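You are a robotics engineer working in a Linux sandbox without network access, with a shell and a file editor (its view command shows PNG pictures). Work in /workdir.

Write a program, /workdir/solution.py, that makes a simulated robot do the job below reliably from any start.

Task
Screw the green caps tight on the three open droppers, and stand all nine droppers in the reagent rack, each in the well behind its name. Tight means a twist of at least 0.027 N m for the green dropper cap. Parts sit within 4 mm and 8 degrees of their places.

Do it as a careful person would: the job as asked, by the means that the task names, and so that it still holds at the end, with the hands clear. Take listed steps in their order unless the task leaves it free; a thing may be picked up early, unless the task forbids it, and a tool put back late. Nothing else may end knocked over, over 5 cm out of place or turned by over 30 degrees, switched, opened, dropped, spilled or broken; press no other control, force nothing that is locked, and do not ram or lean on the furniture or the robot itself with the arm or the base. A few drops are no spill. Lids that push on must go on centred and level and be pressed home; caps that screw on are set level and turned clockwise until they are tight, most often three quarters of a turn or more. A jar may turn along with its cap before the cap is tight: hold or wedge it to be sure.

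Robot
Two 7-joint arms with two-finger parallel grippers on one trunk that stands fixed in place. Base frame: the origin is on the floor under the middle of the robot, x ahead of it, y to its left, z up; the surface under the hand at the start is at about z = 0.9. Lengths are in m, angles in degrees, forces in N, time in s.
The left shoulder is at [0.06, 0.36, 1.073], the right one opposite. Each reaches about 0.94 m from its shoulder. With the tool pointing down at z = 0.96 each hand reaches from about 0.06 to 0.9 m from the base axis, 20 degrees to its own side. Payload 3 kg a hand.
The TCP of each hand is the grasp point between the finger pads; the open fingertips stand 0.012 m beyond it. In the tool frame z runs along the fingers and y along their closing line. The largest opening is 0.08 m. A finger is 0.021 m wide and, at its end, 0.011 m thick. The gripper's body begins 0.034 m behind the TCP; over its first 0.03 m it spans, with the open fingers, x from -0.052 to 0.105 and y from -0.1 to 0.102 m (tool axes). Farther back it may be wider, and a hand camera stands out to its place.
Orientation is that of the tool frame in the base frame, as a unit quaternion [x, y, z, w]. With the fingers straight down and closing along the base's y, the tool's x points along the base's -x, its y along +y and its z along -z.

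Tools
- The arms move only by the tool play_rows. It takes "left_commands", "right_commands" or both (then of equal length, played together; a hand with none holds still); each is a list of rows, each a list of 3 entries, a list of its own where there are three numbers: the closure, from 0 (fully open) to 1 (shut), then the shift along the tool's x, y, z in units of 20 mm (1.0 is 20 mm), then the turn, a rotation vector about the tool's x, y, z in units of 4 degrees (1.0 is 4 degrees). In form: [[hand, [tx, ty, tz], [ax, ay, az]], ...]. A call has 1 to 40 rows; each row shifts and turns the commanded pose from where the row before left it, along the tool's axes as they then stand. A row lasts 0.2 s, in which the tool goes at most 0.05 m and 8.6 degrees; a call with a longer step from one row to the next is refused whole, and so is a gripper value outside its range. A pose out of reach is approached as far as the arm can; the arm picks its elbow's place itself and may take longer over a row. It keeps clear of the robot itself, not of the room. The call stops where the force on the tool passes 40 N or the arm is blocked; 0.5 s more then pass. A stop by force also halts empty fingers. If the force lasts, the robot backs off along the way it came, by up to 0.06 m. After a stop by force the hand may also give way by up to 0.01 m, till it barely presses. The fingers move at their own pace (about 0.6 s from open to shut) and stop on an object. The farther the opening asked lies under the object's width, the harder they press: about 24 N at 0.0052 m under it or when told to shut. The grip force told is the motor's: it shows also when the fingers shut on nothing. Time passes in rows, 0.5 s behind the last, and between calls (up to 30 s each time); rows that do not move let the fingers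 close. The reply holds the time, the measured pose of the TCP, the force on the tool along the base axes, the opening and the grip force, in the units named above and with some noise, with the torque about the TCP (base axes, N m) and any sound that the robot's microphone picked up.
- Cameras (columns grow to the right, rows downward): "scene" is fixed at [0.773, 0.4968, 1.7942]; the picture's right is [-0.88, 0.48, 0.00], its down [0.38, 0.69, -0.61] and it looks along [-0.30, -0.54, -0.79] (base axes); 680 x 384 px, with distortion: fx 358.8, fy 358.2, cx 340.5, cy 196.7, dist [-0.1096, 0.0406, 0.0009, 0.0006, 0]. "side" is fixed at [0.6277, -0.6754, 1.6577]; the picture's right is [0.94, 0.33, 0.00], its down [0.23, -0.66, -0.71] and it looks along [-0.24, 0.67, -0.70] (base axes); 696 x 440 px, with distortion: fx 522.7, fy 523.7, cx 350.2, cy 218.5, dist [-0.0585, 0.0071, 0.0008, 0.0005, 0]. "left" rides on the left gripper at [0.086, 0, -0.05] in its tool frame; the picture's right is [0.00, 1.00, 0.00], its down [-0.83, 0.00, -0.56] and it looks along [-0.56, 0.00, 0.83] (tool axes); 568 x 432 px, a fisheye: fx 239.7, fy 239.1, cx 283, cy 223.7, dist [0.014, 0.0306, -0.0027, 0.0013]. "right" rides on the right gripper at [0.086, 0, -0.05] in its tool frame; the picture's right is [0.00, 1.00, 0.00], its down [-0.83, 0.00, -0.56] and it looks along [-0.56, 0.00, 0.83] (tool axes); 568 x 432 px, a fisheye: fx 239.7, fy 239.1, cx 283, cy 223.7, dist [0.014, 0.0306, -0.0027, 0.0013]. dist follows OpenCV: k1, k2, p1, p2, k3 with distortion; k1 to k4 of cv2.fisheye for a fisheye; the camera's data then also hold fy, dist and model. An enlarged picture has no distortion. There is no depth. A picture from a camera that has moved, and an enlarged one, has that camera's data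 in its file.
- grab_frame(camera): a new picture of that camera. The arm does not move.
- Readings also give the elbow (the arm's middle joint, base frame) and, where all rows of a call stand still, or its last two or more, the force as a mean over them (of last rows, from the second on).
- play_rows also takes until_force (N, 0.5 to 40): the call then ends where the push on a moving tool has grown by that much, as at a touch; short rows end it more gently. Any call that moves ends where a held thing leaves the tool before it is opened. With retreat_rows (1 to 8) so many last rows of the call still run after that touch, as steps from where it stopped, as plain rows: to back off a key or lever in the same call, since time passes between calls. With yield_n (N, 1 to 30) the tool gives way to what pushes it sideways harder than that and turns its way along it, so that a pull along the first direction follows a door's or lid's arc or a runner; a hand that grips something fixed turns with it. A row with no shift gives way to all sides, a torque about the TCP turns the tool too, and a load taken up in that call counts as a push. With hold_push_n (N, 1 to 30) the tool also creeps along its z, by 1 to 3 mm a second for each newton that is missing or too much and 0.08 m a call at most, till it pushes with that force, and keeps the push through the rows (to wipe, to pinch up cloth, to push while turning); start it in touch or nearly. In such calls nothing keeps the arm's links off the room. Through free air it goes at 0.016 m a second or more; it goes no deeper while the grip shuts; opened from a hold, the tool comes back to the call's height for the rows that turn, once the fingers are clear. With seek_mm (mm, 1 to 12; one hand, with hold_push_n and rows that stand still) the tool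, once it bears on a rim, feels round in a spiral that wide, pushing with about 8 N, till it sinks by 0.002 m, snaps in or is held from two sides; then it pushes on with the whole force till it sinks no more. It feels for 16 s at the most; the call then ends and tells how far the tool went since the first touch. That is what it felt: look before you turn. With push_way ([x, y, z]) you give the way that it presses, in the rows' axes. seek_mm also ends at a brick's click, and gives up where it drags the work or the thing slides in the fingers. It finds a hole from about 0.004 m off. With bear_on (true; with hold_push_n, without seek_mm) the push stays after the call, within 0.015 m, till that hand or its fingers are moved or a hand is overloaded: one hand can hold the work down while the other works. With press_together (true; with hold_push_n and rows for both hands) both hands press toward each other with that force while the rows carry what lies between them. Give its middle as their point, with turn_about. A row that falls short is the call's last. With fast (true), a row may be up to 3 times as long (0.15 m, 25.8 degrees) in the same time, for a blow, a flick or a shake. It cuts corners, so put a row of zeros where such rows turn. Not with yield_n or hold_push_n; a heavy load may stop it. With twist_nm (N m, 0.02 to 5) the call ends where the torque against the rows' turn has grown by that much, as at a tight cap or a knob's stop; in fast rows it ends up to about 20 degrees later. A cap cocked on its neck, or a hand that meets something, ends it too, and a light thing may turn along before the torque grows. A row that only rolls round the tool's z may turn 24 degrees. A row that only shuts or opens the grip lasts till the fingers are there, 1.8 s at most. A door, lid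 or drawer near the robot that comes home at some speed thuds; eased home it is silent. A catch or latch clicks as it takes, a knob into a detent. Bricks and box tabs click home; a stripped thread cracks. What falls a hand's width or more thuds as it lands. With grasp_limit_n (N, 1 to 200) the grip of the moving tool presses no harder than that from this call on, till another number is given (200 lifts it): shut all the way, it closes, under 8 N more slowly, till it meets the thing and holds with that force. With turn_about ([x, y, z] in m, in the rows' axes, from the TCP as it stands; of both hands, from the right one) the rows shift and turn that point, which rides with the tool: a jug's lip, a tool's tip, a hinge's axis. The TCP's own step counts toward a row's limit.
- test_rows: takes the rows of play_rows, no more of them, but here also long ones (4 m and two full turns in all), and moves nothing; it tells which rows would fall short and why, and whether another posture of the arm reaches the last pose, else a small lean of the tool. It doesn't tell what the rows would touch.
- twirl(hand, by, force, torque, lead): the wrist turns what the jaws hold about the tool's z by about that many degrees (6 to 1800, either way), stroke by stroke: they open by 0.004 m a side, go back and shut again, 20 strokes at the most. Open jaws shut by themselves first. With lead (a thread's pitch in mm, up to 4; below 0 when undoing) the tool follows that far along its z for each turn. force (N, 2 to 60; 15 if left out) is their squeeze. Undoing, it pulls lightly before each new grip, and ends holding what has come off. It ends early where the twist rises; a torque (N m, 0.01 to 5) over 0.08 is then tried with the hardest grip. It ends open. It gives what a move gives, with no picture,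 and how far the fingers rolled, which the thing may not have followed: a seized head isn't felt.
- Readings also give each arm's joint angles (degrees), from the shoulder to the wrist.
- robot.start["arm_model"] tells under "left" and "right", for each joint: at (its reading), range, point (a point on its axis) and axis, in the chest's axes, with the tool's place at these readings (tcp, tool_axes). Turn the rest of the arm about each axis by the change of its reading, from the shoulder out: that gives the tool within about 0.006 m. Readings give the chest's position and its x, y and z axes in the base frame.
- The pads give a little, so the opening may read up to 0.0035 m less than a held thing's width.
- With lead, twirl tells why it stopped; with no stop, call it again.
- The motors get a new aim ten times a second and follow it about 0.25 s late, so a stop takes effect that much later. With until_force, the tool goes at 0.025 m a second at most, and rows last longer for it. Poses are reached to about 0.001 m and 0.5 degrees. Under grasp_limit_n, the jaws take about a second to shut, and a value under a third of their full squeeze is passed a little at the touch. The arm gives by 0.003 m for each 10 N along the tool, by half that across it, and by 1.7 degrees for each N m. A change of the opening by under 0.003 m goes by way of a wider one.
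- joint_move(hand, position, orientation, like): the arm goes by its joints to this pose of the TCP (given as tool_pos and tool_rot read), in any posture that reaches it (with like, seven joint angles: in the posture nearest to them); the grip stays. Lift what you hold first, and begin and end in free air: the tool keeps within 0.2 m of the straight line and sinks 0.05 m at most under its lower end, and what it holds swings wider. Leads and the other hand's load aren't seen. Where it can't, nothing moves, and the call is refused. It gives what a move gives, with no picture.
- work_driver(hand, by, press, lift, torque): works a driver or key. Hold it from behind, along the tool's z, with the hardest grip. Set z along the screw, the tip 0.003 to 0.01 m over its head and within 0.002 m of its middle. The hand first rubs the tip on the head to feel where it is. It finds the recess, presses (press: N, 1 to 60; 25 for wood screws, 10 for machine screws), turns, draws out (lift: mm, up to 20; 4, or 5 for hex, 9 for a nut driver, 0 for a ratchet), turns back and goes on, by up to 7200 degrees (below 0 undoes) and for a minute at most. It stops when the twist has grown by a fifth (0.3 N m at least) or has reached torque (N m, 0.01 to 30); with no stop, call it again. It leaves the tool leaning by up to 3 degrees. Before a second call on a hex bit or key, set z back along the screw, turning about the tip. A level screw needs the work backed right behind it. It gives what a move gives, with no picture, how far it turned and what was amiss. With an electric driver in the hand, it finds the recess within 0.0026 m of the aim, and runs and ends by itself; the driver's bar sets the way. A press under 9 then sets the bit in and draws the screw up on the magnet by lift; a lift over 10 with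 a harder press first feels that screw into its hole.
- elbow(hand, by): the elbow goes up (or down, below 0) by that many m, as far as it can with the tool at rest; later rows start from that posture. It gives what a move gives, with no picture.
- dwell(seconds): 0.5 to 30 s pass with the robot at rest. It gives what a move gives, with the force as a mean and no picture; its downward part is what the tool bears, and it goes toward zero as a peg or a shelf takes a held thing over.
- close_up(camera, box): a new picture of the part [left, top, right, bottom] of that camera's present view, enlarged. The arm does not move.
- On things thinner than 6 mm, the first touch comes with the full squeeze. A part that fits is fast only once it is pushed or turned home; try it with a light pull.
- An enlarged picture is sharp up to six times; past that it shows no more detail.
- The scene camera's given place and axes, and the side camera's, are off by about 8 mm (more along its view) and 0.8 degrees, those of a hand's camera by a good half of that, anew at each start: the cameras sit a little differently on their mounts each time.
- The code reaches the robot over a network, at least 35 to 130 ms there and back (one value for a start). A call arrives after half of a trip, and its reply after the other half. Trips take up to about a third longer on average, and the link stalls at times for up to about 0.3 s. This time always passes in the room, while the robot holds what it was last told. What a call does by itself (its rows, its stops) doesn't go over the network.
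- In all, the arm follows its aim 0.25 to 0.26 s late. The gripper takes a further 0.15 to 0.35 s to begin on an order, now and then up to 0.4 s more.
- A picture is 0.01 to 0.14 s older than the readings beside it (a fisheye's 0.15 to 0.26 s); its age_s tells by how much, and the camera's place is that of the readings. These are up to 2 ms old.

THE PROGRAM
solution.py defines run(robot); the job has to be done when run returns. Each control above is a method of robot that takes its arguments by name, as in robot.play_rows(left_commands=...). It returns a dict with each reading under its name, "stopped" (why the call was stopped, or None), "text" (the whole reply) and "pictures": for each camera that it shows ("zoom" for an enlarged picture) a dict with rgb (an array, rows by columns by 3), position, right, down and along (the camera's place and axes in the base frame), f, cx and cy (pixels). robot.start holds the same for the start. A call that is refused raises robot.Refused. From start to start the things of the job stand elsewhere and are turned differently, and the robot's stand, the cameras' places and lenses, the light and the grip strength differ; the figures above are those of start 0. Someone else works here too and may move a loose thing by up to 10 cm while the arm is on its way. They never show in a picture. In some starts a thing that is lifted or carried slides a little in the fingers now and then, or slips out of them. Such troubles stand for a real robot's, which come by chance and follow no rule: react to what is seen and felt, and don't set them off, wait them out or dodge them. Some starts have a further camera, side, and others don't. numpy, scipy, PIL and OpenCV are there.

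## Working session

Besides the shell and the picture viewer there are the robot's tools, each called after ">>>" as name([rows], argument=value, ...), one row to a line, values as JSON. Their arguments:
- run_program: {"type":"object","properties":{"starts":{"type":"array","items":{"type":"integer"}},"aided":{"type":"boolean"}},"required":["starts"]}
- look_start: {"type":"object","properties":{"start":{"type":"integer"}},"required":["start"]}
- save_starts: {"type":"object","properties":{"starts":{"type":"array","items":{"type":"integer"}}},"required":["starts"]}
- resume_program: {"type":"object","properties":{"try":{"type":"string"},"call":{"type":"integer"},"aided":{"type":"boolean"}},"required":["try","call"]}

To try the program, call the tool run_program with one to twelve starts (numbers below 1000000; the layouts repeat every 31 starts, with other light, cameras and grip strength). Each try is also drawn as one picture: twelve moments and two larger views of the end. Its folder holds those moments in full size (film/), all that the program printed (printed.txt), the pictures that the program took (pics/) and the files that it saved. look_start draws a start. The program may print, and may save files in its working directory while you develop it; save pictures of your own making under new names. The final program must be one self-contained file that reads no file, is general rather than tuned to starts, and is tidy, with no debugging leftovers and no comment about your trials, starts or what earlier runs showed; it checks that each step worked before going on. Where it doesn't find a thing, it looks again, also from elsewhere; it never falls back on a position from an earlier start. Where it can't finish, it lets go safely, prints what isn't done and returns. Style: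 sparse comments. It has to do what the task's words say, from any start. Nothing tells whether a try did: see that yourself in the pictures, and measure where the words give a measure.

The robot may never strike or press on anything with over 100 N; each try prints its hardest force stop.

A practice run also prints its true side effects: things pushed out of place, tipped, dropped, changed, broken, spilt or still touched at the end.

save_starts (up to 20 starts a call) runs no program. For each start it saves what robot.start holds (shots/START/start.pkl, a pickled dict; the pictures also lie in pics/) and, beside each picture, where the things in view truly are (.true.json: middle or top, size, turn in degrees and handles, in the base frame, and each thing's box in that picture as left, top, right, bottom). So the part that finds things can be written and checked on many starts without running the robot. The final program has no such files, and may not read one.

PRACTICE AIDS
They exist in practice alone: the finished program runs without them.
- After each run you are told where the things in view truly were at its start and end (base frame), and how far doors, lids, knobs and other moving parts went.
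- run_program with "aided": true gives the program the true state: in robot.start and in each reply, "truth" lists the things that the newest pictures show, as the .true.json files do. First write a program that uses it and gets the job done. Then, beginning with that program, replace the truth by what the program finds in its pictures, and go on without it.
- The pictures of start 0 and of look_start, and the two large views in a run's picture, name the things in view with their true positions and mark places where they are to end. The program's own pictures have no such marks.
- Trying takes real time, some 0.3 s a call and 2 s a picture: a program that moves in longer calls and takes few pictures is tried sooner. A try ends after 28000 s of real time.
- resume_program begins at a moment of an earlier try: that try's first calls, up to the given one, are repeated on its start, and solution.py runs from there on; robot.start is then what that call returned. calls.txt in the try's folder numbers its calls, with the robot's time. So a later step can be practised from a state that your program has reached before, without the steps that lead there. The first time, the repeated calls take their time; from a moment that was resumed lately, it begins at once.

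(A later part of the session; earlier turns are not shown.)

```bash
cd /workdir && ls runs/032_start133/film runs/032_start134/film; ls runs/032_start133/pics | wc -l; ls runs/032_start133/pics | head -8; cat dev/sheet.py; sed -n 1,420p solution.py
```

```text
runs/032_start133/film:
00_0s.png
01_42s.png
02_93s.png
03_138s.png
04_203s.png
05_286s.png
06_384s.png
07_536s.png
08_741s.png
09_973s.png
10_1081s.png
11_1225s.png

runs/032_start134/film:
00_0s.png
01_45s.png
02_100s.png
03_144s.png
04_210s.png
05_318s.png
06_399s.png
07_594s.png
08_850s.png
09_1114s.png
10_1237s.png
11_1393s.png
330
000_left.json
000_left.png
000_right.json
000_right.png
000_scene.json
000_scene.png
000_side.json
000_side.png
import sys; sys.path.insert(0,'/workdir/dev')
from lib import *
d='/workdir/runs/%s_start%s'%(sys.argv[1],sys.argv[2]); t0,t1=float(sys.argv[3]),float(sys.argv[4])
P=callpics(d); T={int(l.split()[0]):float(l.split()[1]) for l in open(d+'/calls.txt') if l[0].isdigit()}
tiles=[]; last=-99
for c,f in sorted(P.items()):
    if not t0<=T[c]<=t1: continue
    if 'zoom' not in f:
        if T[c]-last>20: print(c,T[c],'frame')
        last=T[c]; continue
    p=pic(f); im=cv2.resize(p['rgb'],(208,208),interpolation=cv2.INTER_AREA)
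    pos,al=np.array(p['position']),np.array(p['along']); hit=pos+al*(0.912-pos[2])/al[2]
    cv2.putText(im,f'{c} {T[c]:.0f}s',(2,14),0,0.5,(255,255,0),1)
    print(c,T[c],os.path.basename(f),pos.round(3),hit[:2].round(3))
    tiles.append(im)
n=6
tiles+= [np.zeros_like(tiles[0])]*(-len(tiles)%n)
save('/workdir/tmp/sheet.png',np.vstack([np.hstack(tiles[i:i+n]) for i in range(0,len(tiles),n)]))
"""Caps the three open droppers and stands all nine in the reagent rack."""
import collections
import copy
import functools
import itertools

import cv2
import numpy as np
from scipy import ndimage
from scipy.optimize import least_squares, linear_sum_assignment
from scipy.spatial.transform import Rotation

HANDS = ('left', 'right')
TABLE = 0.9
UP = np.array([0.0, 0.0, 1.0])


class Trouble(Exception):
    """A step did not work out; the robot makes safe and looks again."""


def length(v):
    return np.sqrt(np.einsum('...i,...i', v, v))


def unit(v):
    return v / (length(v)[..., None] + 1e-12)


def at(xy, z):
    return np.array([xy[0], xy[1], z], float)


def heading(degrees):
    return np.array([np.cos(np.radians(degrees)), np.sin(np.radians(degrees))])


def bearing(v):
    return np.degrees(np.arctan2(v[1], v[0]))


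def wrap(degrees):
    return (degrees + 180.0) % 360.0 - 180.0


def grid(low, high, step):
    xs, ys = (np.arange(a, b + step / 2, step) for a, b in zip(low, high))
    return np.stack(np.meshgrid(xs, ys, indexing='ij'), -1)


def lifted(xy, z):
    return np.concatenate([xy, np.broadcast_to(z, xy.shape[:-1])[..., None]], -1)


def grey(rgb):
    return rgb @ np.full(3, 1 / 3, np.float32)


def blur(image, sigma):
    return cv2.GaussianBlur(image.astype(np.float32), (0, 0), sigma)


def band_pass(image, fine, coarse):
    return blur(image, fine) - blur(image, coarse)


def pick(image, pixels):
    count = pixels.size // 2
    padded = np.zeros((-(-count // 512) * 512, 2), np.float32)
    padded[:count] = pixels.reshape(-1, 2)
    values = cv2.remap(image, padded.reshape(-1, 512, 2), None, cv2.INTER_LINEAR)
    return values.reshape(len(padded), -1)[:count].reshape(pixels.shape[:-1] + image.shape[2:])


class View:
    """A hand camera's picture. `mount` corrects its given pose: own shift, own turn, base-frame offset."""

    def __init__(self, picture, mount=np.zeros(9)):
        self.picture = picture
        self.rgb = np.asarray(picture['rgb'])
        self.focal = np.array([picture['f'], picture.get('fy', picture['f'])])
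        self.centre = np.array([picture['cx'], picture['cy']]) - 0.5
        self.fisheye = picture['dist'] if picture.get('model') == 'fisheye' else None
        self.place(mount)

    def place(self, mount):
        given = np.array([self.picture[k] for k in ('right', 'down', 'along')], float).T
        given = Rotation.from_matrix(given).as_matrix()
        self.eye = self.picture['position'] + given @ mount[:3] - mount[6:]
        self.axes = given @ Rotation.from_rotvec(mount[3:6]).as_matrix()

    def _bend(self, angle):
        k, a2 = self.fisheye, angle * angle
        return angle * (1 + a2 * (k[0] + a2 * (k[1] + a2 * (k[2] + a2 * k[3]))))

    def project(self, points):
        local = (np.asarray(points, float) - self.eye) @ self.axes
        if self.fisheye is None:
            return local[..., :2] / np.maximum(local[..., 2:], 1e-6) * self.focal + self.centre
        radius = length(local[..., :2])[..., None] + 1e-12
        angle = np.minimum(np.arctan2(radius, local[..., 2:]), 1.6)
        return local[..., :2] / radius * self._bend(angle) * self.focal + self.centre

    def rays(self, pixels):
        flat = (np.asarray(pixels, float) - self.centre) / self.focal
        if self.fisheye is None:
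            return unit(lifted(flat, 1.0)) @ self.axes.T
        radius = length(flat) + 1e-12
        table = np.linspace(0, 1.6, 800)
        angle = np.interp(radius, self._bend(table), table)
        return lifted(flat * (np.sin(angle) / radius)[..., None], np.cos(angle)) @ self.axes.T

    def on_level(self, pixels, z):
        rays = self.rays(pixels)
        return self.eye + rays * (z - self.eye[2]) / rays[..., 2:]

    def sample(self, image, points):
        return pick(image, self.project(points))

    def shows(self, points):
        """Which points lie in the picture, clear of its rim and of the gripper."""
        pixels = self.project(points)
        flat = (pixels - self.centre) / self.focal
        inside = np.minimum(*np.moveaxis(np.minimum(pixels - 2, np.array(self.rgb.shape[1::-1]) - 3 - pixels), -1, 0)) > 0
        if self.fisheye is None:
            return inside & ((np.asarray(points) - self.eye) @ self.axes[:, 2] > 0)
        return inside & (length(flat) < 1.13) & (flat[..., 1] < 0.25)


AREA = (np.array([0.22, -0.60]), np.array([1.0, 0.62]))


def peak_offset(scores, index):
    """Sub-cell place of a maximum."""
    place = np.array(index, float)
    for axis, step in enumerate(np.eye(scores.ndim, dtype=int)):
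        if 0 < index[axis] < scores.shape[axis] - 1:
            low, mid, high = (scores[tuple(index + k * step)] for k in (-1, 0, 1))
            if 2 * mid - low - high > 1e-9:
                place[axis] += (high - low) / (2 * (2 * mid - low - high))
    return place


def summit(scores):
    return np.array(np.unravel_index(np.argmax(scores), scores.shape))


def counter_matches(views, search):
    """Pixels of two views that show the same spot of the counter's pattern."""
    cells = lifted(grid(*AREA, 0.001), TABLE)
    half, plans = 16, []
    for view in views:
        seen = view.shows(cells) & (length(cells[..., :2] - view.eye[:2]) < 0.27)
        size = 2 * (half + search) + 1
        seen = cv2.erode(seen.astype(np.uint8), np.ones((size, size), np.uint8), borderValue=0)
        pattern = band_pass(np.log(view.sample(grey(view.rgb), cells) + 10), 0.8, 2.5)
        plans.append((np.clip(pattern, -0.08, 0.08), seen[::30, ::30] > 0))
    matches = []
    for a, (first, seen_a) in enumerate(plans):
        for b, (second, seen_b) in enumerate(plans[:a]):
            spots, wide = [], half + search
            for i, j in np.argwhere(seen_a & seen_b) * 30:
                scores = cv2.matchTemplate(second[i - wide:i + wide + 1, j - wide:j + wide + 1],
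                                           first[i - half:i + half + 1, j - half:j + half + 1],
                                           cv2.TM_CCOEFF_NORMED)
                best = summit(scores)
                if scores.max() > 0.45 and (scores > 0.7 * scores.max()).sum() < 16 and max(abs(best - search)) < search:
                    spots.append([cells[i, j], cells[i, j] + at(peak_offset(scores, best) - search, 0) * 0.001])
            if spots:
                spots = np.array(spots)
                matches.append((views[a], views[a].project(spots[:, 0]), views[b], views[b].project(spots[:, 1])))
    return matches


def calibrate(views, tools):
    """Finds how the camera really sits, so that its views of the counter agree. `tools` are the tool's poses."""
    terms = np.vstack([np.hstack([np.eye(3)[:, :2], axes]) for _, axes in tools])
    offsets = np.concatenate([view.picture['position'] - tool[0] for view, tool in zip(views, tools)])
    offset = at(np.linalg.lstsq(terms, offsets, rcond=None)[0], 0)
    mount = np.zeros(6)

    def misfit(trial):
        for view in views:
            view.place(np.r_[trial, offset])
        gaps = [(a.on_level(p, TABLE) - b.on_level(q, TABLE))[:, :2].ravel() for a, p, b, q in matches]
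        return np.concatenate(gaps + [trial * np.repeat([0.03, 0.01], 3)]) * 1000

    for search in (24, 4):
        matches = counter_matches(views, search)
        if sum(len(match[1]) for match in matches) < 30:
            raise Trouble('too little of the counter is to be seen')
        for scale in (2.0, 0.3):
            mount = least_squares(misfit, mount, loss='cauchy', f_scale=scale, x_scale=0.005).x
        gaps = misfit(mount)
    if np.median(abs(gaps)) > 0.6:
        raise Trouble('the views of the counter do not agree')
    return np.r_[mount, offset]


def outline(view, shape, bases, axes):
    """Short strokes along the edges that a round thing shows to the view, for each of its poses."""
    to_eye = view.eye - bases
    height = (to_eye * axes).sum(1, keepdims=True)
    distance = length(to_eye - height * axes)[:, None] + 1e-9
    front = (to_eye - height * axes) / distance
    along = np.linspace(0, 1, 12)
    strokes = []
    for kind, *numbers in shape:
        if kind == 'side':
            r0, h0, r1, h1 = numbers
            radii, heights = r0 + (r1 - r0) * along, h0 + (h1 - h0) * along
            angles = np.arccos(np.clip((radii + (r1 - r0) / (h1 - h0) * (height - heights)) / distance, -1, 1))
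            strokes += [(radii, heights, angles), (radii, heights, -angles)]
        else:
            # An end that faces the view shows its far edge against the ground.
            middle = np.pi * ({'top': 1, 'foot': -1, 'ring': 0}[kind] * (height - numbers[1]) > 0)
            strokes += [(numbers[0] + 0 * along, numbers[1] + 0 * along, middle + 0.75 * (along + part))
                        for part in (-1.5, -0.5, 0.5)]
    radii, heights, angles = (np.stack(part, -2).astype(np.float32) for part in zip(*strokes))
    local = np.stack(np.broadcast_arrays(radii * np.cos(angles), radii * np.sin(angles), heights), -1)
    return bases[:, None, None] + local @ np.stack([front, np.cross(axes, front), axes], 1)[:, None]


def edge_strength(view, strokes, sigma):
    """How sharply the picture changes across each stroke."""
    pixels, size = view.project(strokes).astype(np.float32), np.array(view.rgb.shape[1::-1])
    low = np.clip([pixels[..., k].min() - 3 * sigma - 2 for k in (0, 1)], 0, size - 4).astype(int)
    high = np.clip([pixels[..., k].max() + 3 * sigma + 3 for k in (0, 1)], low + 4, size).astype(int)
    image = blur(np.log(view.rgb[low[1]:high[1], low[0]:high[0]] + np.float32(20)), sigma)
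    right, down = (pick(cv2.Sobel(image, cv2.CV_32F, *order), pixels - low) for order in ((1, 0), (0, 1)))
    tangents = unit(np.gradient(pixels, axis=-2))[..., None, :, :]
    return length((tangents[..., 1] @ right - tangents[..., 0] @ down)[..., 0, :]) * 0.31 * sigma / strokes.shape[2]


def match(views, shape, bases, axes, step):
    """How well each pose fits the edges in the pictures, if poses lie `step` apart."""
    scores = np.zeros(len(bases))
    for view in views:
        sigma = max(1.0, 0.55 * step * view.focal[0] / length(bases.mean(0) + 0.03 * axes.mean(0) - view.eye))
        for first in range(0, len(bases), 1000):
            part = slice(first, first + 1000)
            scores[part] += np.sqrt(edge_strength(view, outline(view, shape, bases[part], axes[part]), sigma)).mean(1)
    return scores / len(views)


def lattice(counts):
    return np.stack(np.meshgrid(*[np.arange(-n, n + 1) for n in counts]), -1).reshape(-1, len(counts))


def fit(views, shape, base, axis, shifts, tilts=(), middle=0.0):
    """Moves a shape onto the edges in the pictures, by at most these shifts and these tilts about the height `middle`."""
    freedoms = np.array([[*shift, 0, 0, 0] for shift in shifts] + [[0, 0, 0, *tilt] for tilt in tilts])
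    lever = 0.7 * max(abs(stroke[2] - middle) for stroke in shape)
    step = 0.0007 if len(freedoms) < 3 else 0.0011
    counts = np.ceil((length(freedoms[:, :3]) + lever * length(freedoms[:, 3:])) / step).astype(int)
    freedoms = freedoms / counts[:, None]
    for _ in range(4):
        trials = lattice(counts) @ freedoms
        axes = Rotation.from_rotvec(trials[:, 3:]).apply(axis)
        bases = base + trials[:, :3] + middle * (axis - axes)
        scores = match(views, shape, bases, axes, step)
        base, axis = bases[np.argmax(scores)], axes[np.argmax(scores)]
        freedoms, step, counts = freedoms / 2.2, step / 2.2, np.full(len(counts), 3 if len(counts) < 3 else 2)
    return base, axis, scores.max()


NAMES = {'THIOSULFATE': 'green', 'ALKALINITY DYE': 'green', 'ACID TITRANT': 'green',
         'DPD BUFFER': 'yellow', 'DPD DYE': 'yellow', 'PHENOL RED': 'red',
         'CALCIUM BUFFER': 'blue', 'CALCIUM DYE': 'blue', 'EDTA TITRANT': 'blue'}
HUES = {'green': (-0.68, 0.74, -0.06), 'yellow': (0.47, 0.34, -0.81),
        'blue': (-0.68, -0.04, 0.73), 'red': (0.82, -0.39, -0.42)}
BODY_RADIUS, CAP_RADIUS, RIM_HEIGHT = 0.0135, 0.0106, 0.0583
BODY = [('side', BODY_RADIUS, 0.008, BODY_RADIUS, 0.038), ('side', 0.012, 0.040, 0.012, 0.048),
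        ('ring', BODY_RADIUS, 0.0411), ('ring', BODY_RADIUS, 0.0078)]
NECK = [('side', 0.0079, 0.059, 0.0079, 0.065), ('side', 0.0033, 0.0735, 0.0024, 0.0785),
        ('ring', 0.008, 0.0599), ('top', 0.008, 0.066), ('top', 0.002, 0.0802)]
LETTER_WIDTHS = {'I': 12, 'M': 56, 'E': 32, 'F': 31, 'L': 32, 'T': 37, 'A': 46, 'Y': 46, ' ': 12}


def cap_shape(rim):
    return [('side', CAP_RADIUS, rim + 0.002, CAP_RADIUS, rim + 0.024),
            ('ring' if rim else 'foot', CAP_RADIUS, rim + 0.0003), ('top', 0.0103, rim + 0.0263)]


def directions(*elevations):
    """Unit vectors about 15 degrees apart."""
    return np.vstack([lifted(across * heading(np.linspace(0, 360, int(24 * across) + 1, endpoint=False)).T, up)
                      for across, up in heading(np.array(elevations)).T])


def poses_through(points, height, axes):
    """Bases and axes of all poses that have `height` at one of the points."""
    return (points[:, None] - height * axes).reshape(-1, 3), np.tile(axes, (len(points), 1))


def chroma(tones):
    return tones @ np.float32(np.eye(3) - 1 / 3)


def has_hue(tones, colour, least=0.3):
    along = tones @ np.float32(HUES[colour])
    return (along > least) & (along > 0.95 * length(chroma(tones)))


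def lettering(text, width, height=None):
    """The text as it would be printed, dark on light."""
    parts = []
    for letter in text:
        canvas = np.zeros((120, 120), np.uint8)
        cv2.putText(canvas, '-' if letter == ' ' else letter, (10, 100), cv2.FONT_HERSHEY_SIMPLEX, 3, 255, 9)
        x, y, w, h = cv2.boundingRect(canvas)
        glyph = cv2.resize(canvas[y:y + h, x:x + w], (LETTER_WIDTHS.get(letter, 42), 81)) * (letter != ' ')
        parts.append(np.pad(glyph, ((0, 0), (2 if letter in 'AYT' else 7 if letter == 'I' else 5,) * 2)))
    line = np.hstack(parts)[:, 4:-4].astype(np.float32)
    line = cv2.resize(line, (width, height or round(width * 81 / line.shape[1])), interpolation=cv2.INTER_AREA)
    return -band_pass(np.pad(line, 12), 1.0, 5)[10:-10, 10:-10]


def likeness(rgb, prints):
    image = band_pass(np.log(grey(rgb) + 10), 0.7, 5)
    return max(cv2.matchTemplate(image, print_, cv2.TM_CCOEFF_NORMED).max() for print_ in prints)


class Thing:
    """A loose 'cap', an 'open' dropper or a 'capped' one; `axis` points from its foot to its top."""
    # shape, height, radius, height of the usual grip
    KINDS = {'cap': (cap_shape(0), 0.027, CAP_RADIUS, 0.0185),
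             'open': (BODY + NECK, 0.081, BODY_RADIUS, 0.05),
             'capped': (BODY + cap_shape(RIM_HEIGHT), 0.085, BODY_RADIUS, 0.069)}

    def __init__(self, kind, colour, base, axis=UP):
        self.colour, self.base, self.axis = colour, base, axis
        self.name, self.side, self.tight, self.score = None, 0.0, colour != 'green', 0.0
        self.become(kind)

    def become(self, kind):
        self.kind = kind
        self.shape, self.height, self.radius, self.grip_height = self.KINDS[kind]

    def __str__(self):
        noun = 'cap' if self.kind == 'cap' else f'{self.kind} dropper'
        return f'{(self.name or self.colour).lower()} {noun} at ({self.middle[0]:.3f}, {self.middle[1]:.3f})'

    @property
    def plumb(self):
        return abs(self.axis[2]) > 0.99

    @property
    def standing(self):
        return self.axis[2] > 0.99

    @property
    def middle(self):
        return self.point(self.height / 2)

    @property
    def level(self):
        return abs(self.axis[2]) < 0.1

    def point(self, height):
        return self.base + height * self.axis

    def spine(self):
        return self.base + np.outer(np.linspace(0.008, self.height - 0.008, 7), self.axis)

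    def grip(self, height):
        """Where the TCP goes to take it at that height; the fingertips stay above what it rests on."""
        point = self.point(height)
        return at(point, max(point[2], self.rims()[:, 2].min() + 0.0185))

    def opening(self, height, skew):
        width = 2 * CAP_RADIUS if self.kind == 'cap' or height > 0.06 else 0.026
        cos, sin = heading(abs(skew))
        return (width + 0.021 * sin) / cos + 0.012

    def grips(self):
        """Heights and skews at which the fingers can take it; in closing they turn it by the skew."""
        if self.plumb:
            return [(self.grip_height, 0), (self.grip_height + 0.005, 0)]
        end = 0.055 if self.kind == 'open' else self.height
        return [(height, skew) for height in (self.grip_height, 0.045, 0.03, 0.014) for skew in (0, -20, 20, -40, 40)
                if height <= self.grip_height and 0.0006 * abs(skew) <= min(height, end - height)]

    def rims(self):
        """Points round its foot and round its top."""
        across = unit(np.cross(self.axis, [0.6, 0.8, 0] if self.plumb else UP))
        ring = self.radius * heading(np.arange(0, 360, 45)).T @ [across, np.cross(self.axis, across)]
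        return np.vstack([self.base + ring, self.point(self.height) + ring])

    def distance(self, xy):
        """From its axis, as seen from above."""
        span = self.height * self.axis[:2]
        share = np.clip((xy - self.base[:2]) @ span / (span @ span + 1e-9), 0, 1)
        return length(xy - self.base[:2] - share[..., None] * span)

    def locate(self, views, within=0.005):
        self.base, self.axis, self.score = fit(views, self.shape, self.base, self.axis, [(within, 0, 0), (0, within, 0)],
                                               [] if self.plumb else [0.17 * UP], self.height / 2)

    def try_poses(self, views, bases, axes):
        scores = match(views, self.shape, bases, axes, 0.003)
        self.base, self.axis, self.score = bases[np.argmax(scores)], axes[np.argmax(scores)], scores.max()

    def tones(self, view, points):
        return np.log(view.sample(view.rgb, points) + 8.0) - np.median(np.log(view.rgb[::4, ::4] + 8.0), (0, 1))

    def coloured(self, view):
        """How much of the cap's place shows the cap's colour."""
        return has_hue(self.tones(view, self.point(self.height - 0.0135) + 0.0047 * lattice((1, 1, 1))), self.colour).mean()

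    def hollow(self, view):
        """Whether the end of a cap that faces the view is the open one, with a light rim round a darker hole."""
        rim = self.rims().reshape(2, -1, 3)[int(self.faces(view))]
        inner, outer = self.tones(view, rim.mean(0) + np.multiply.outer((0.65, 0.86), rim - rim.mean(0)))[..., 1]
        return np.percentile(outer - inner, 35) > 0.08

    def faces(self, view):
        return (view.eye - self.middle) @ self.axis > 0

    def flip(self):
```

```bash
cd /workdir && sed -n 1085,1440p solution.py
```

```text
    def space(self, without):
        """The same for a turning hand, which sweeps a wide circle higher up."""
        return np.minimum(self.gaps(without), distance_to(self.heights(without) > 1.0) - 0.075)


# Where the left hand looks from (x, y, yaw, pitch); the right one's poses are mirrored.
LOOKOUTS = [((0.44, 0.08, 0, 0), (0.44, 0.36, 0, 0)), ((0.46, 0.38, 10, 0), (0.44, 0.08, 0, 0)),
            ((0.64, 0.42, 30, 0), (0.62, 0.08, 70, 10)), ((0.62, 0.08, 70, 0), (0.62, 0.38, 60, 0)),
            ((0.68, 0.08, -10, 0), (0.68, 0.36, -10, 0)), ((0.68, 0.36, -90, 0), (0.68, 0.08, -90, 0)),
            ((0.76, 0.32, -170, -10), (0.74, 0.06, -170, -15)), ((0.74, 0.06, -170, -15), (0.76, 0.32, -170, -10)),
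            ((0.54, 0.18, -140, 0), (0.54, 0.28, -140, 0))]
LOOKOUT_HEIGHT, TRAVEL_HEIGHT = 1.17, 1.003
YAWS, PITCHES = np.arange(-180, 180, 7.5), (0, -10, -20, -30, -40, -50, 10, 18, 25)
WORKPLACE = np.array([0.46, 0.14])
EMPTY, SLIDE, STROKE, CRAMPED = 0.003, 0.02, 0.04, -0.02
Pose = collections.namedtuple('Pose', 'arm yaw pitch height skew merit', defaults=(0.0, 0.0))


def best(poses):
    return max((pose for pose in poses if pose.merit > -np.inf), key=lambda pose: pose.merit, default=None)


def resting_pitch(kind, axis, height):
    """The pitch at which a thing held at that height is put down, and its tilt then. `axis` is in the tool's axes."""
    upright = np.degrees(np.arctan2(-axis[0], -axis[2]))
    for turn in (0, 90, -90, 180, -180) if kind == 'cap' or height > 0.038 else (90, -90):
        low, high, play = (-70, 45, 8) if kind != 'cap' and not turn else (-50, 30, 25)
        pitch = np.clip(upright + turn, low, high)
        if abs(upright + turn - pitch) <= play:
            break
    return pitch, abs(turn) + abs(upright + turn - pitch)


class Hold:
    """How a thing sits in the fingers, in the tool's axes."""

    def __init__(self, arm, thing):
        self.arm, self.thing = arm, thing
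        self.base, self.rims = ((points - arm.position) @ arm.axes for points in (thing.base, thing.rims()))
        self.axis, self.side = thing.axis @ arm.axes, thing.side - arm.yaw
        self.pitch, self.tilt = resting_pitch(thing.kind, self.axis, -self.base @ self.axis)
        self.opening = arm.width + 0.0128

    def now(self):
        """The thing, brought up to date with the hand's pose."""
        arm, thing = self.arm, self.thing
        if arm.width < EMPTY:
            raise Trouble(f'the {thing} has left the fingers')
        thing.base, thing.axis, thing.side = arm.position + arm.axes @ self.base, arm.axes @ self.axis, self.side + arm.yaw
        return thing

    def pose(self, place, yaw):
        """The tool's pose that rests the thing on the place."""
        axes = attitude(yaw, self.pitch)
        lowest = (np.vstack([self.rims, [(0.0105, 0, 0.012), (-0.0105, 0, 0.012)]]) @ axes[2]).min()
        foot = self.base + (self.tilt > 45) * self.thing.height / 2 * self.axis
        return place - at(axes @ foot, lowest), yaw, self.pitch


class Hands:
    """Looking, picking up and putting down."""

    def __init__(self, robot):
        self.link = Link(robot)
        self.arms = self.link.arms
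        self.room = self.active = self.hold = None
        self.calibrated, self.failed = False, []

    def look_around(self, variant):
        """Pictures from all over the counter; each variant takes them from somewhat other places."""
        views, tools = {arm: [] for arm in self.arms}, {arm: [] for arm in self.arms}
        shift, turn = (0.025 * heading(137 * variant) - [0.015, 0], 10 * np.sin(2 * variant)) if variant else (0, 0)
        self.park()
        for arm in self.arms:
            self.rise(arm, LOOKOUT_HEIGHT)
        for pair in LOOKOUTS:
            self.link.move({arm: arm.within_reach(at(np.add((x, y), shift) * [1, arm.side], LOOKOUT_HEIGHT),
                                                  (yaw + turn) * arm.side, pitch)
                            for arm, (x, y, yaw, pitch) in zip(self.arms, pair)})
            for arm in self.arms:
                views[arm].append(arm.view())
                tools[arm].append((arm.position, arm.axes))
        self.link.move({arm: arm.parking for arm in self.arms})
        for arm in self.arms:
            arm.unwind()
            if not self.calibrated:
                arm.mount = calibrate(views[arm], tools[arm])
        self.calibrated = True
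        return Survey([view for arm in self.arms for view in views[arm]])

    def sky(self):
        return self.room.sky([self.hold.thing] if self.hold else [])

    def clear_height(self, arm, sky, position, axes):
        """The lowest level of the TCP at which the hand and its load are above the sky."""
        points = arm.bulk(position, axes, arm.width)
        if self.hold:
            points = np.vstack([points, position + self.hold.rims @ axes.T - 0.6 * SLIDE * UP])
        return position[2] + shortfall(sky, points)

    def rise(self, arm, z):
        if arm.position[2] < z - 0.003:
            self.link.move({arm: arm.within_reach(at(arm.position, z), arm.yaw, arm.pitch)}, step=0.03)

    def withdraw(self, arm):
        self.rise(arm, self.clear_height(arm, self.sky(), arm.position, arm.axes))

    def park(self):
        if self.active:
            self.hover(self.active, *self.active.parking)
            self.active.unwind()
            self.active = None

    def hover(self, arm, point, yaw, pitch=0.0):
        """Brings the hand to the point, or as low over it as is safe."""
        if self.active is not arm:
            self.park()
            self.active = arm
        self.withdraw(arm)
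        sky = self.sky()
        low = max(self.clear_height(arm, sky, point, attitude(yaw, pitch)), point[2])
        if length(point[:2] - arm.position[:2]) > 0.03:
            sky = np.maximum(sky, TRAVEL_HEIGHT)
        way = max(self.clear_height(arm, sky, *pose) for pose in arm.path(point, yaw, pitch, np.linspace(0, 1, 40)))
        self.rise(arm, way)
        for z in (way, low) if way > low + 0.005 else (max(way, low),):
            self.link.move({arm: arm.within_reach(at(point, z), yaw, pitch)}, step=0.04 if self.hold else 0.06)

    def descend(self, arm, point, yaw, pitch, tolerance=0.001):
        """Goes straight down to a pose through what should be free air."""
        if arm.position[2] > point[2] + 0.003:
            arm.settle(at(point, arm.position[2]), yaw, pitch)
            if arm.lower(point[2]):
                raise Trouble(f'the {arm.hand} hand was stopped on its way down')
        arm.settle(point, yaw, pitch, tolerance)

    def inspect(self, arm, thing, earlier=()):
        """Finds a thing again, from close by."""
        view, before = arm.zoom(thing.middle, thing.height / 2 + 0.016), thing.middle
        thing.locate([*earlier, view], 0.01 if thing.plumb else 0.005)
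        if length(thing.middle - before) > 0.007 or thing.score < 0.27 or (thing.kind != 'open' and thing.coloured(view) < 0.6):
            raise Trouble(f'the {thing} is no longer there')
        return view

    def inspect_held(self):
        """Finds whether the held thing has slid or tilted in the fingers, unless it is seen end on."""
        arm, thing = self.hold.arm, self.hold.now()
        if abs(unit(arm.eye().eye - arm.position) @ thing.axis) > 0.9:
            return
        views = [arm.zoom(thing.middle, thing.height / 2 + 0.018)]
        shape = thing.shape + [('foot', 0.0125, 0.0008)] * (thing.kind != 'cap')
        base, _, score = fit(views, shape, thing.base, thing.axis, [SLIDE * thing.axis])
        if length(base - thing.base) > 0.0027:
            thing.base = base
        if thing.kind != 'cap':
            base, axis, tilted = fit(views, shape, thing.base, thing.axis, [0.003 * thing.axis], [0.3 * arm.axes[:, 1]],
                                     (arm.position - thing.base) @ thing.axis)
            if length(axis - thing.axis) > 0.044 and tilted > 1.15 * score:
                thing.base, thing.axis = base, axis
        self.hold = Hold(arm, thing)

    def effort(self, arm, point, yaw):
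        return 0.0005 * (arm is not self.active) + 4e-6 * abs(arm.roll(point, yaw) - arm.roll(arm.position, arm.yaw))

    def failures(self, thing):
        return [pose for point, pose in self.failed if length(point - thing.middle) < 0.01]

    def grasp_for(self, thing, without=(), arms=None, pitches=PITCHES):
        """The best way to take the thing; one that doesn't stand is taken so that it can be turned upright, if possible."""
        room, gaps = self.room.gauge([thing, *without]), self.room.gaps([thing, *without])
        pitches = pitches if thing.standing else range(-50, 31, 5 + 5 * thing.plumb)
        failed, poses = self.failures(thing), []
        for height, skew in thing.grips():
            point, opening = thing.grip(height), thing.opening(height, skew)
            turned = point + Rotation.from_euler('z', skew, degrees=True).apply(thing.spine() - point)
            if gaps[cell_of(turned)].min() < min(gaps[cell_of(thing.spine())].min(), thing.radius) - 0.001:
                continue
            yaws = YAWS if thing.plumb else bearing(thing.axis) + skew + np.array([0, 180])
            for arm, yaw, pitch in itertools.product(arms or self.arms, yaws, pitches):
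                tries = sum(arm is old.arm and abs(wrap(yaw - old.yaw)) + 2 * abs(pitch - old.pitch) < 35 for old in failed)
                cost = self.effort(arm, point, yaw) + 0.015 * tries
                if thing.standing:
                    cost += 0.7 * (height - thing.grip_height) + 0.0001 * abs(pitch) + 0.002 * bool(pitch)
                else:
                    resting, tilt = resting_pitch(thing.kind, thing.axis @ attitude(yaw - skew, pitch), height)
                    cost += 0.0003 * tilt + 0.00005 * abs(resting) + 0.0002 * abs(skew)
                    cost += 0.1 * abs(height - (0.03 if tilt > 45 else thing.grip_height))
                poses.append(Pose(arm, yaw, pitch, height, skew, room(arm, point, yaw, pitch, opening) - cost))
        return best(poses)

    def grasp(self, thing, pose):
        arm, yaw, pitch, height, skew, _ = pose
        self.failed.append((thing.middle, pose))
        if abs(pitch) > 25 and arm.wound:
            self.park()
        self.hover(arm, thing.grip(height) + 0.035 * UP, yaw, pitch)
        arm.open_to(thing.opening(height, skew))
        self.inspect(arm, thing)
        if not thing.plumb:
            yaw += wrap(2 * (bearing(thing.axis) + skew - yaw)) / 2
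        point = thing.grip(height)
        for z in (thing.rims()[:, 2].max() + 0.017, point[2]):
            self.descend(arm, at(point, z), yaw, pitch, 0.0015)
        if skew:
            arm.close_slowly()
        arm.open_to(0)
        if not 0.016 < arm.width < 2 * thing.radius + 0.002:
            raise Trouble(f'the fingers did not get hold of the {thing}')
        self.failed.pop()
        # The closing fingers have centred it and set it square.
        closing, point = arm.axes[:, 1], thing.point(height)
        thing.axis = unit(thing.axis - closing * (thing.axis @ closing))
        thing.base = point + closing * ((arm.position - point) @ closing) - height * thing.axis
        self.hold = Hold(arm, thing)

    def rolling_way(self, thing):
        """The direction in which a lying thing gains the most room by rolling, if it gains any."""
        gaps, across = self.room.gaps([thing]), unit(np.cross(thing.axis, UP))
        ways = [0 * across, across, -across]
        return ways[np.argmax([np.mean(gaps[cell_of(thing.spine() + 0.015 * way)] ** 0.5) for way in ways])]

    @staticmethod
    def stroke_start(thing, way, height, yaw, pitch):
        """Where the TCP is when the shut fingers come to bear on a lying thing, behind its crest."""
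        tips = np.array([(0.0105, 0, 0.012), (-0.0105, 0, 0.012)]) @ attitude(yaw, pitch).T
        return thing.point(height) + thing.radius * UP - 0.006 * way - (tips[np.argmin(tips[:, 2])] if pitch else tips.mean(0))

    def stroke_for(self, thing, without=()):
        """The best way to roll a lying thing off what it lies against."""
        way, room, poses = self.rolling_way(thing), self.room.gauge([thing, *without]), []
        if thing.level and way.any():
            height = min(0.025, thing.height / 2)
            for arm, yaw, pitch in itertools.product(self.arms, bearing(way) + np.arange(0, 360, 15), (0, -15, -25)):
                point = self.stroke_start(thing, way, height, yaw, pitch)
                merit = min(room(arm, point + share * STROKE * way, yaw, pitch, 0) for share in (0, 0.5, 1))
                poses.append(Pose(arm, yaw, pitch, height, 0, merit - self.effort(arm, point, yaw) - 0.0005 * abs(pitch)))
        return best(poses)

    def stroke(self, thing, pose):
        arm, yaw, pitch, height, _, _ = pose
        way = self.rolling_way(thing)
        self.hover(arm, self.stroke_start(thing, way, height, yaw, pitch) + 0.03 * UP, yaw, pitch)
        arm.open_to(thing.opening(height, 0))
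        self.inspect(arm, thing)
        arm.open_to(0)
        point = self.stroke_start(thing, way, height, yaw, pitch)
        self.descend(arm, point + 0.005 * UP, yaw, pitch)
        if not arm.lower(point[2] - 0.006, 0.001, 2.5):
            raise Trouble(f'the fingers did not meet the {thing}')
        arm.shift(STROKE * way, 0.008)

    def release(self):
        arm, thing, opening = self.hold.arm, self.hold.now(), self.hold.opening
        self.hold = None
        # The arm gives under its push; that is taken back first, so that the fingers don't drop.
        push = arm.read('wrist_force')[2]
        if push > 6:
            arm.shift(0.0003 * (push - 3) * UP)
        arm.open_to(opening)
        if thing.standing:
            thing.base, thing.axis = at(thing.middle, TABLE), UP

    def prospect(self, room, place, yaw):
        """The merit of the grasp that would stand the held thing up, once it has been laid down there."""
        thing, way = self.hold.thing, bearing(attitude(yaw, self.hold.pitch) @ self.hold.axis)
        point = place + at((thing.grip_height - thing.height / 2) * heading(way), 0.0185)
        return max(-0.1, *(min(room(arm, point, way + turn + miss, pitch, self.hold.opening) for miss in (-8, 8))
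                           for arm in self.arms for turn, pitch in ((0, -50), (180, 30))))

    def placing(self, places, roll, without=()):
        """The best place and yaw for putting the held thing down; earlier places and this roll are preferred."""
        hold, arm = self.hold, self.hold.arm
        room, options = self.room.gauge([hold.thing, *without]), []
        for (rank, place), yaw in itertools.product(enumerate(places), YAWS):
            pose = hold.pose(place + 0.002 * UP, yaw)
            merit = room(arm, *pose, hold.opening) + 0.1 * min(arm.slack(*pose), 0.04)
            if merit > -np.inf:
                merit += self.prospect(room, place, yaw) if hold.tilt > 45 else 0
                options.append((0.004 * rank + 2e-5 * abs(wrap(yaw - arm.yaw_for(place, roll))) - merit, place, pose))
        for cost, place, pose in sorted(options, key=lambda option: option[0])[:40]:
            if abs(hold.pitch) < 31 or arm.reaches(*pose):
                return place, pose[1]
        raise Trouble(f'there is no room to put the {hold.thing} down')

    def bring(self, place, yaw):
        """Carries the held thing over the place."""
        self.hover(self.hold.arm, *self.hold.pose(place, yaw))
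        self.inspect_held()

    def fit_for_turning(self, thing, gap):
        """Where the thing would stand on the bare counter with room around, and within both hands' full reach."""
        reach = np.max([abs(length(CELLS - arm.shoulder[:2]) - 0.53) for arm in self.arms], 0)
        return (self.room.space([thing]) > gap) & (self.room.bare > gap - 0.032) & (reach < 0.255 - gap)

    def free_places(self):
        """Places for putting the held thing down, the best first; one that may roll or tip is given more room."""
        thing, places = self.hold.thing, []
        space, wanted = self.room.space([thing]), 0.075 if self.hold.tilt < 1 and abs(self.hold.pitch) < 31 else 0.13
        costs = (length(CELLS - WORKPLACE) + 5 * np.maximum(wanted - space, 0)
                 + 5 * np.maximum(self.room.edge + 0.07 + wanted - CELLS[..., 0], 0))
        on_paper = (thing.kind == 'cap') & (self.room.papered > 0.04) & (space > 0.058) & (length(CELLS - WORKPLACE) < 0.3)
        costs[~(self.fit_for_turning(thing, 0.058) | on_paper)] = np.inf
        while costs.min() < np.inf and len(places) < 12:
            places.append(at(CELLS[tuple(summit(-costs))], TABLE))
            costs[length(CELLS - places[-1][:2]) < 0.04] = np.inf
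        return places

    def set_down(self):
        arm, places = self.hold.arm, self.free_places()
        for _ in range(3):
            self.withdraw(arm)
            place, yaw = self.placing(places, arm.roll(arm.position, arm.yaw))
            self.bring(place, yaw)
            point, yaw, pitch = self.hold.pose(place, yaw)
            arm.settle(at(point, arm.position[2]), yaw, pitch)
            touched = arm.lower(point[2] + 0.014) or arm.lower(point[2] - SLIDE, 0.001, 2.5)
            thing = self.hold.now()
            if touched and arm.position[2] < point[2] + SLIDE:
                self.release()
                return
            places = [other for other in places if length(other - place) > 0.06]
        raise Trouble(f'the {thing} does not reach the counter')

    def make_safe(self):
        """Puts down what is still held, and opens the hand."""
        arm = self.active
        if self.hold:
            self.link.call('dwell', seconds=1.0)
            try:
                if self.hold.now().rims()[:, 2].min() > TABLE + 0.003:
                    self.set_down()
                else:
                    self.release()
            except Trouble as trouble:
                if arm.width > EMPTY:
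                    print(trouble)
                    arm.lower(TABLE + 0.015, 0.003)
        self.hold = None
        if arm:
            arm.open_to(min(max(arm.width + 0.01, 0.033), arm.OPENING) if arm.closure > 0.99 else arm.width)


class Job(Hands):
    PATIENCE, TWIST = 26, 0.04

    def __init__(self, robot):
        super().__init__(robot)
        self.rack, self.things, self.racked = None, [], {}
        self.free = np.zeros(CELLS.shape[:2], bool)
        self.surveys, self.idle, self.stale, self.all_tight = 0, 0, True, False

    def survey(self):
        self.surveys += 1
        survey = self.look_around(self.surveys - 1)
        rack = survey.rack()
        if rack is None:
```

```bash
cd /workdir && sed -n 1440,1767p solution.py
```

```text
        if rack is None:
            raise Trouble('the rack is not to be seen')
        self.rack, rack.names = rack, self.rack and self.rack.names
        self.follow_rack()
        self.racked = {name: thing for name, thing in self.racked.items() if survey.shows_racked(thing)}
        for thing in self.racked.values():
            survey.explain(thing)
        known, self.things = self.things, survey.things(rack, list(self.racked.values()), self.free)
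        for thing in self.things:
            thing.tight = thing.kind == 'capped' and (thing.colour != 'green' or self.all_tight)
            for old in known:
                if (old.kind, old.colour) == (thing.kind, thing.colour) and length(old.middle - thing.middle) < 0.005:
                    thing.name, thing.tight = old.name, old.tight or thing.tight
        self.room = Room(survey, rack, self.things + list(self.racked.values()))
        self.room.daring = max(self.idle // 2 - 2, 0)
        self.free |= self.room.clear | rack.covers(CELLS, 0.04)
        self.stale = False

    def follow_rack(self):
        for name, thing in self.racked.items():
            thing.base = at(self.rack.well(name), Rack.FLOOR)

    def of_kind(self, kind):
        """The things of a kind that stand on the counter, the nearest first."""
        return sorted((thing for thing in self.things if thing.kind == kind and not self.astray(thing)),
                      key=lambda thing: thing.base[0])

    def astray(self, thing):
        return not thing.standing or self.rack.covers(thing.base[:2], 0)

    def blocker(self, thing, way_for, least=-np.inf):
        """A standing thing that keeps the hands from any way to this one with more than the least merit."""
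        def opens(count):
            pose = way_for(thing, others[:count])
            return pose and pose.merit > least

        others = sorted((other for other in self.room.things if other is not thing and other.standing),
                        key=lambda other: other.distance(thing.middle[:2]) - other.height)[:6]
        if others and opens(len(others)):
            return next(other for count, other in enumerate(others, 1) if opens(count))

    def feasible(self, thing, way_for):
        return bool(way_for(thing) or self.blocker(thing, way_for))

    def hindered(self, thing, pose):
        return not pose or len(self.failures(thing)) > 1 or (thing.standing and pose.merit < CRAMPED)

    def access(self, thing, way_for, depth=3):
        """The pose that `way_for` finds for the thing, once what stands in its way has been moved off."""
        for _ in range(7):
            pose = way_for(thing)
            least = max(pose.merit + 0.008, CRAMPED) if pose else -np.inf
            other = depth and self.hindered(thing, pose) and self.blocker(thing, way_for, least)
            if not other or (pose and not self.grasp_for(other)):
                break
            self.relocate(other, depth - 1)
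        if not pose:
            raise Trouble(f'no hand gets at the {thing}')
        return pose

    def relocate(self, thing, depth=3):
        self.grasp(thing, self.access(thing, self.grasp_for, depth))
        if thing not in self.things:
            self.things.append(self.racked.pop(thing.name))
        self.set_down()

    def examine(self, thing):
        """Looks from a slant which end of a lying cap or open dropper is its top."""
        verdicts = []
        for yaw in bearing(thing.axis) + np.array([0, 180, 35, -145, -35, 145]):
            point = at(thing.middle[:2] - 0.04 * heading(yaw), 0.98)
            arms = [arm for arm in self.arms if arm.slack(point + 0.04 * UP, yaw, 15) > 0.005]
            if not arms:
                continue
            arm, seen = self.active if self.active in arms else arms[0], copy.copy(thing)
            self.hover(arm, point, yaw, 15)
            view = arm.zoom(thing.middle, thing.height / 2 + 0.02)
            if thing.kind == 'open':
                middles = thing.middle + np.outer(np.arange(-0.033, 0.034, 0.002), thing.axis)
                seen.try_poses([view], *poses_through(middles, thing.height / 2, np.outer([1, -1], thing.axis)))
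            seen.locate([view])
            if seen.score > 0.27 and thing.kind == 'open':
                thing.base, thing.axis = seen.base, seen.axis
                return
            if seen.score > 0.27 and seen.coloured(view) > 0.6:
                hollow = seen.hollow(view)
                verdicts.append((hollow, seen.score, hollow == seen.faces(view)))
                if hollow:
                    break
        if not verdicts:
            raise Trouble(f'the {thing} cannot be made out')
        *_, reversed_ = max(verdicts)
        if reversed_:
            thing.flip()

    def tidy_up(self, things):
        """Takes one step toward standing what has gone astray on the counter; tells whether there was one to take."""
        astray = np.roll([thing for thing in things if self.astray(thing)], self.surveys)
        for daring, thing in itertools.product(sorted({0, self.room.daring}), astray):
            self.room.daring = daring
            if self.feasible(thing, self.grasp_for):
                if thing.kind != 'capped' and thing.level:
                    self.examine(thing)
                self.relocate(thing)
            elif self.feasible(thing, self.stroke_for):
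                self.stroke(thing, self.access(thing, self.stroke_for))
            else:
                continue
            self.stale = True
            return True
        return False

    @staticmethod
    def turning_pose(arm, bottle, roll=145):
        """The hand straight above; as given, the whole range of the wrist is left for turning clockwise."""
        return Pose(arm, arm.yaw_for(bottle.base, roll - 45 * arm.side), 0.0, 0.075)

    def seat(self, bottle):
        """Sets the held cap on the bottle's neck; one that lands on the neck's rim is lifted and set anew."""
        arm = self.hold.arm
        yaw = self.turning_pose(arm, bottle, 90).yaw
        for _ in range(3):
            views = []
            for turn in (-90, 0):
                self.hover(arm, bottle.point(0.12), yaw + turn)
                views.append(self.inspect(arm, bottle, views))
            _, aim = self.placing([bottle.point(RIM_HEIGHT)], arm.roll(bottle.base, yaw), [bottle])
            self.bring(bottle.point(0.097), aim)
            for miss in (0, 0.0008, -0.0008):
                self.descend(arm, *self.hold.pose(bottle.point(0.0715) + at(miss * heading(aim), 0), aim), 0.0003)
                touched = arm.lower(arm.position[2] - 0.016, 0.001, 3.0)
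                rim = self.hold.now().base - bottle.base
                if touched and rim[2] < 0.0648:
                    return
                arm.shift(UP * (0.0715 - rim[2]))
        raise Trouble(f'the cap does not go onto the {bottle}')

    def twist(self, degrees, push):
        """Turns the cap, clockwise if above 0, while pressing the bottle down; tells how far, and whether it got tight."""
        arm = self.hold.arm
        start = arm.roll(arm.position, arm.yaw)
        rows = [arm.row()] * 4 + [arm.row(turn=(0, 0, 4 * np.sign(degrees)))] * min(int(abs(degrees) / 4), 36)
        limit = {'twist_nm': self.TWIST} if degrees > 0 else {}
        stopped = arm.play(rows, hold_push_n=push, turn_about=[*self.hold.base[:2], 0.0], **limit)['stopped']
        turned = start - arm.roll(arm.position, arm.yaw)
        if stopped and 'torque' not in stopped:
            raise Trouble(f'the turning was stopped: {stopped}')
        return turned, bool(stopped)

    def tighten(self, arm, bottle):
        """Turns the cap till it has stopped the hand twice running, and checks that it sits down on the bottle."""
        bottle.shape = BODY + cap_shape(RIM_HEIGHT)[:1]
        total, stops = 0, 0
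        while total < 1100 and stops < 2:
            if not self.hold:
                self.grasp(bottle, self.turning_pose(arm, bottle))
            left = arm.roll(arm.position, arm.yaw) + 45 * arm.side + 148
            turned, stopped = self.twist(left, 13 if total < 500 else 20)
            total += max(turned, 10)
            stops = (stops if turned < 25 else 0) + 1 if stopped else 0
            if left - turned < 40 or stops == 2 or total >= 1100:
                self.release()
        self.hover(arm, bottle.point(0.104), arm.yaw)
        view = self.inspect(arm, bottle)
        bottle.become('capped')
        body = fit([view], BODY + [('ring', 0.013, 0.0015)], bottle.base, UP, [(0.003, 0, 0), (0, 0.003, 0)])[0]
        gap = fit([view], cap_shape(RIM_HEIGHT), body, UP, [0.005 * UP, 0.001 * arm.axes[:, 1]])[0][2] - body[2]
        if stops == 2 and gap > 0.0016:
            self.grasp(bottle, self.turning_pose(arm, bottle, 0))
            self.twist(-140, 13)
            self.release()
        if stops < 2 or gap > 0.0016:
            raise Trouble(f'the cap of the {bottle} is not tight')
        bottle.tight = True
        self.all_tight = not self.untight()

    def take_cap(self, caps):
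        options = {self.grasp_for(cap): cap for cap in caps}
        pose = best(pose for pose in options if pose)
        cap = options[pose] if pose else caps[self.surveys % len(caps)]
        self.grasp(cap, self.access(cap, self.grasp_for) if self.hindered(cap, pose) else pose)
        return cap

    def untight(self):
        droppers = self.things + list(self.racked.values())
        return 0 if self.all_tight else 3 - sum(thing.tight and thing.colour == 'green' for thing in droppers)

    def cap_next(self):
        if self.tidy_up([thing for thing in self.things if thing.colour == 'green']):
            return
        caps = self.of_kind('cap')
        bottles = [thing for thing in self.of_kind('capped') if not thing.tight] + self.of_kind('open') * bool(caps)
        if not bottles:
            raise Trouble('a green cap or its dropper is not to be seen or got at')
        bottle = bottles[0]
        if not self.fit_for_turning(bottle, 0.05)[cell_of(bottle.base)]:
            self.relocate(bottle)
        if bottle.kind == 'open':
            cap = self.take_cap(caps)
            self.seat(bottle)
            self.release()
            self.things.remove(cap)
            self.room.things.remove(cap)
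            bottle.become('capped')
        self.tighten(self.active or self.arms[0], bottle)

    def rack_arm(self):
        return min(self.arms, key=lambda arm: length(arm.shoulder[:2] - self.rack.centre))

    def read_rack(self):
        rack, arm = self.rack, self.rack_arm()
        spot = np.array([0.05, 0]) + 0.02 * np.sin(self.surveys - 1) * heading(137 * self.surveys)
        self.hover(arm, rack.points(spot) + 0.16 * UP, rack.angle)
        scores = np.array([rack.read(arm.zoom(rack.points(well + Rack.LABEL), 0.033), index)
                           for index, well in enumerate(Rack.WELLS)])
        wells, names = linear_sum_assignment(-scores)
        if scores[wells, names].min() < 0.4:
            raise Trouble('the names on the rack cannot be read')
        rack.names = [list(NAMES)[index] for index in names]

    def identify(self, thing):
        """Reads the dropper's name, going round it as far as needed."""
        alike = [name for name in NAMES if NAMES[name] == thing.colour]
        names = [name for name in alike if name not in self.racked and all(other.name != name for other in self.things)]
        if len(names) == 1 and not thing.name:
            thing.name = names[0]
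        views, tried = [], []
        while not thing.name and len(views) < 5:
            options = []
            for side in thing.side + np.arange(-180, 180, 10):
                point, apart = at(thing.base[:2] + 0.025 * heading(side), 1.025), abs(wrap(side - np.array(tried)))
                repeats = np.maximum(90 - 3 * apart, 0) + 60 * (apart < 60) * (len(views) > 1)
                cost = abs(wrap(side - thing.side)) + repeats.sum()
                options += [(cost + 25 * (arm is not self.rack_arm()), arm, point, side) for arm in self.arms
                            if arm.slack(point + 0.02 * UP, side + 180) > 0.004]
            if not options:
                return
            _, arm, point, side = min(options, key=lambda option: option[0])
            self.hover(arm, point, side + 180)
            views.append(self.inspect(arm, thing))
            tried.append(side)
            name = thing.read(views[-1], alike)
            thing.name = name if name in names else None
            side, band = thing.label_side(views)
            thing.side = side if band > 0.03 else thing.side + 120

    def insert(self, thing):
        arm, rack = self.hold.arm, self.rack
        _, yaw = self.placing([at(rack.well(thing.name), Rack.FLOOR)], arm.roll(rack.well(thing.name), rack.angle))
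        self.bring(rack.well(thing.name), yaw)
        score = rack.register([arm.view()], 0.0007, 0.007, np.arange(-2, 2.1, 0.5))
        if score < 0.3:
            raise Trouble('the rack is not where it was')
        self.follow_rack()
        self.descend(arm, *self.hold.pose(rack.well(thing.name) + 0.006 * UP, yaw), 0.0006)
        touched = arm.lower(arm.position[2] - 0.04, 0.002, 5.0)
        if self.hold.now().base[2] > Rack.FLOOR + 0.012:
            self.inspect_held()
        if self.hold.now().base[2] > Rack.FLOOR + 0.012:
            arm.play([arm.row()] * 3, hold_push_n=4, seek_mm=3)
        if not touched or self.hold.now().base[2] > Rack.FLOOR + 0.012:
            raise Trouble(f'the {thing} does not go into its well')
        self.release()
        self.things.remove(thing)
        self.racked[thing.name] = thing
        self.follow_rack()

    def unracked(self):
        return len(NAMES) - len(self.racked)

    def rack_next(self):
        if not self.rack.names:
            self.read_rack()
        if self.tidy_up([thing for thing in self.things if thing.tight]):
            return
        droppers = [thing for thing in self.of_kind('capped') if thing.tight]
        if not droppers:
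            raise Trouble('no further dropper is to be seen or got at')
        thing = droppers[max(self.idle // 2 - 1, 0) % len(droppers)]
        for moved in (False, True):
            if moved:
                self.relocate(thing)
            if self.grasp_for(thing, (), [self.rack_arm()], [0]):
                self.identify(thing)
                pose = thing.name and self.grasp_for(thing, (), [self.rack_arm()], [0])
                if pose:
                    self.grasp(thing, pose)
                    self.insert(thing)
                    self.stale = not self.unracked()
                    return
        raise Trouble(f'the {thing} cannot be told or taken')

    def pursue(self, step, missing):
        """Repeats the step till nothing is missing or it gets no further; looks round anew whenever in doubt."""
        self.idle, least = 0, np.inf
        while self.idle < self.PATIENCE:
            try:
                if self.stale:
                    self.idle += 1
                    self.survey()
                if not missing():
                    return
                if missing() < least:
                    self.idle, least = 0, missing()
                step()
            except Trouble as trouble:
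                print(f'Looking again: {trouble}.')
                self.idle += 1
                self.stale = True
                self.make_safe()


def run(robot):
    job = Job(robot)
    try:
        # A cap that could not be got at may be within reach once the other droppers are out of the way.
        for _ in range(2):
            job.pursue(job.cap_next, job.untight)
            job.pursue(job.rack_next, lambda: job.unracked() - job.untight())
        job.park()
    except Trouble as trouble:
        print(f'Giving up: {trouble}.')
    if job.untight():
        print(f'Not done: {job.untight()} of the three green caps not screwed tight.')
    if job.unracked():
        print('Not in the rack:', ', '.join(name for name in NAMES if name not in job.racked))
    if not (job.untight() or job.unracked()):
        print('The three green caps are tight, and all nine droppers stand in their wells.')
```

```bash
cd /workdir && for s in 133 134 150; do echo == $s; grep -n "dwell" runs/032_start$s/calls.txt; python3 dev/sheet.py 032 $s 0 2000 | grep frame | tr '\n' ';'; echo; done
```

```text
== 133
111:111 242.4 s dwell
364:364 755.4 s dwell
2 2.4 frame;116 253.2 frame;306 645.9 frame;329 687.6 frame;348 724.1 frame;368 764.3 frame;417 868.7 frame;459 943.1 frame;479 978.5 frame;506 1023.3 frame;527 1060.1 frame;552 1102.8 frame;587 1175.2 frame;
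== 134
110:110 241.1 s dwell
2 2.5 frame;115 252.0 frame;188 415.7 frame;240 527.0 frame;295 658.4 frame;476 1035.1 frame;495 1072.8 frame;514 1106.5 frame;533 1142.5 frame;552 1176.8 frame;574 1217.3 frame;595 1254.9 frame;617 1294.6 frame;638 1332.8 frame;650 1356.1 frame;
== 150
3 4.0 frame;242 482.7 frame;352 694.8 frame;374 732.5 frame;399 773.0 frame;423 813.2 frame;450 856.1 frame;476 897.1 frame;499 936.6 frame;529 984.7 frame;551 1023.5 frame;567 1051.4 frame;
```

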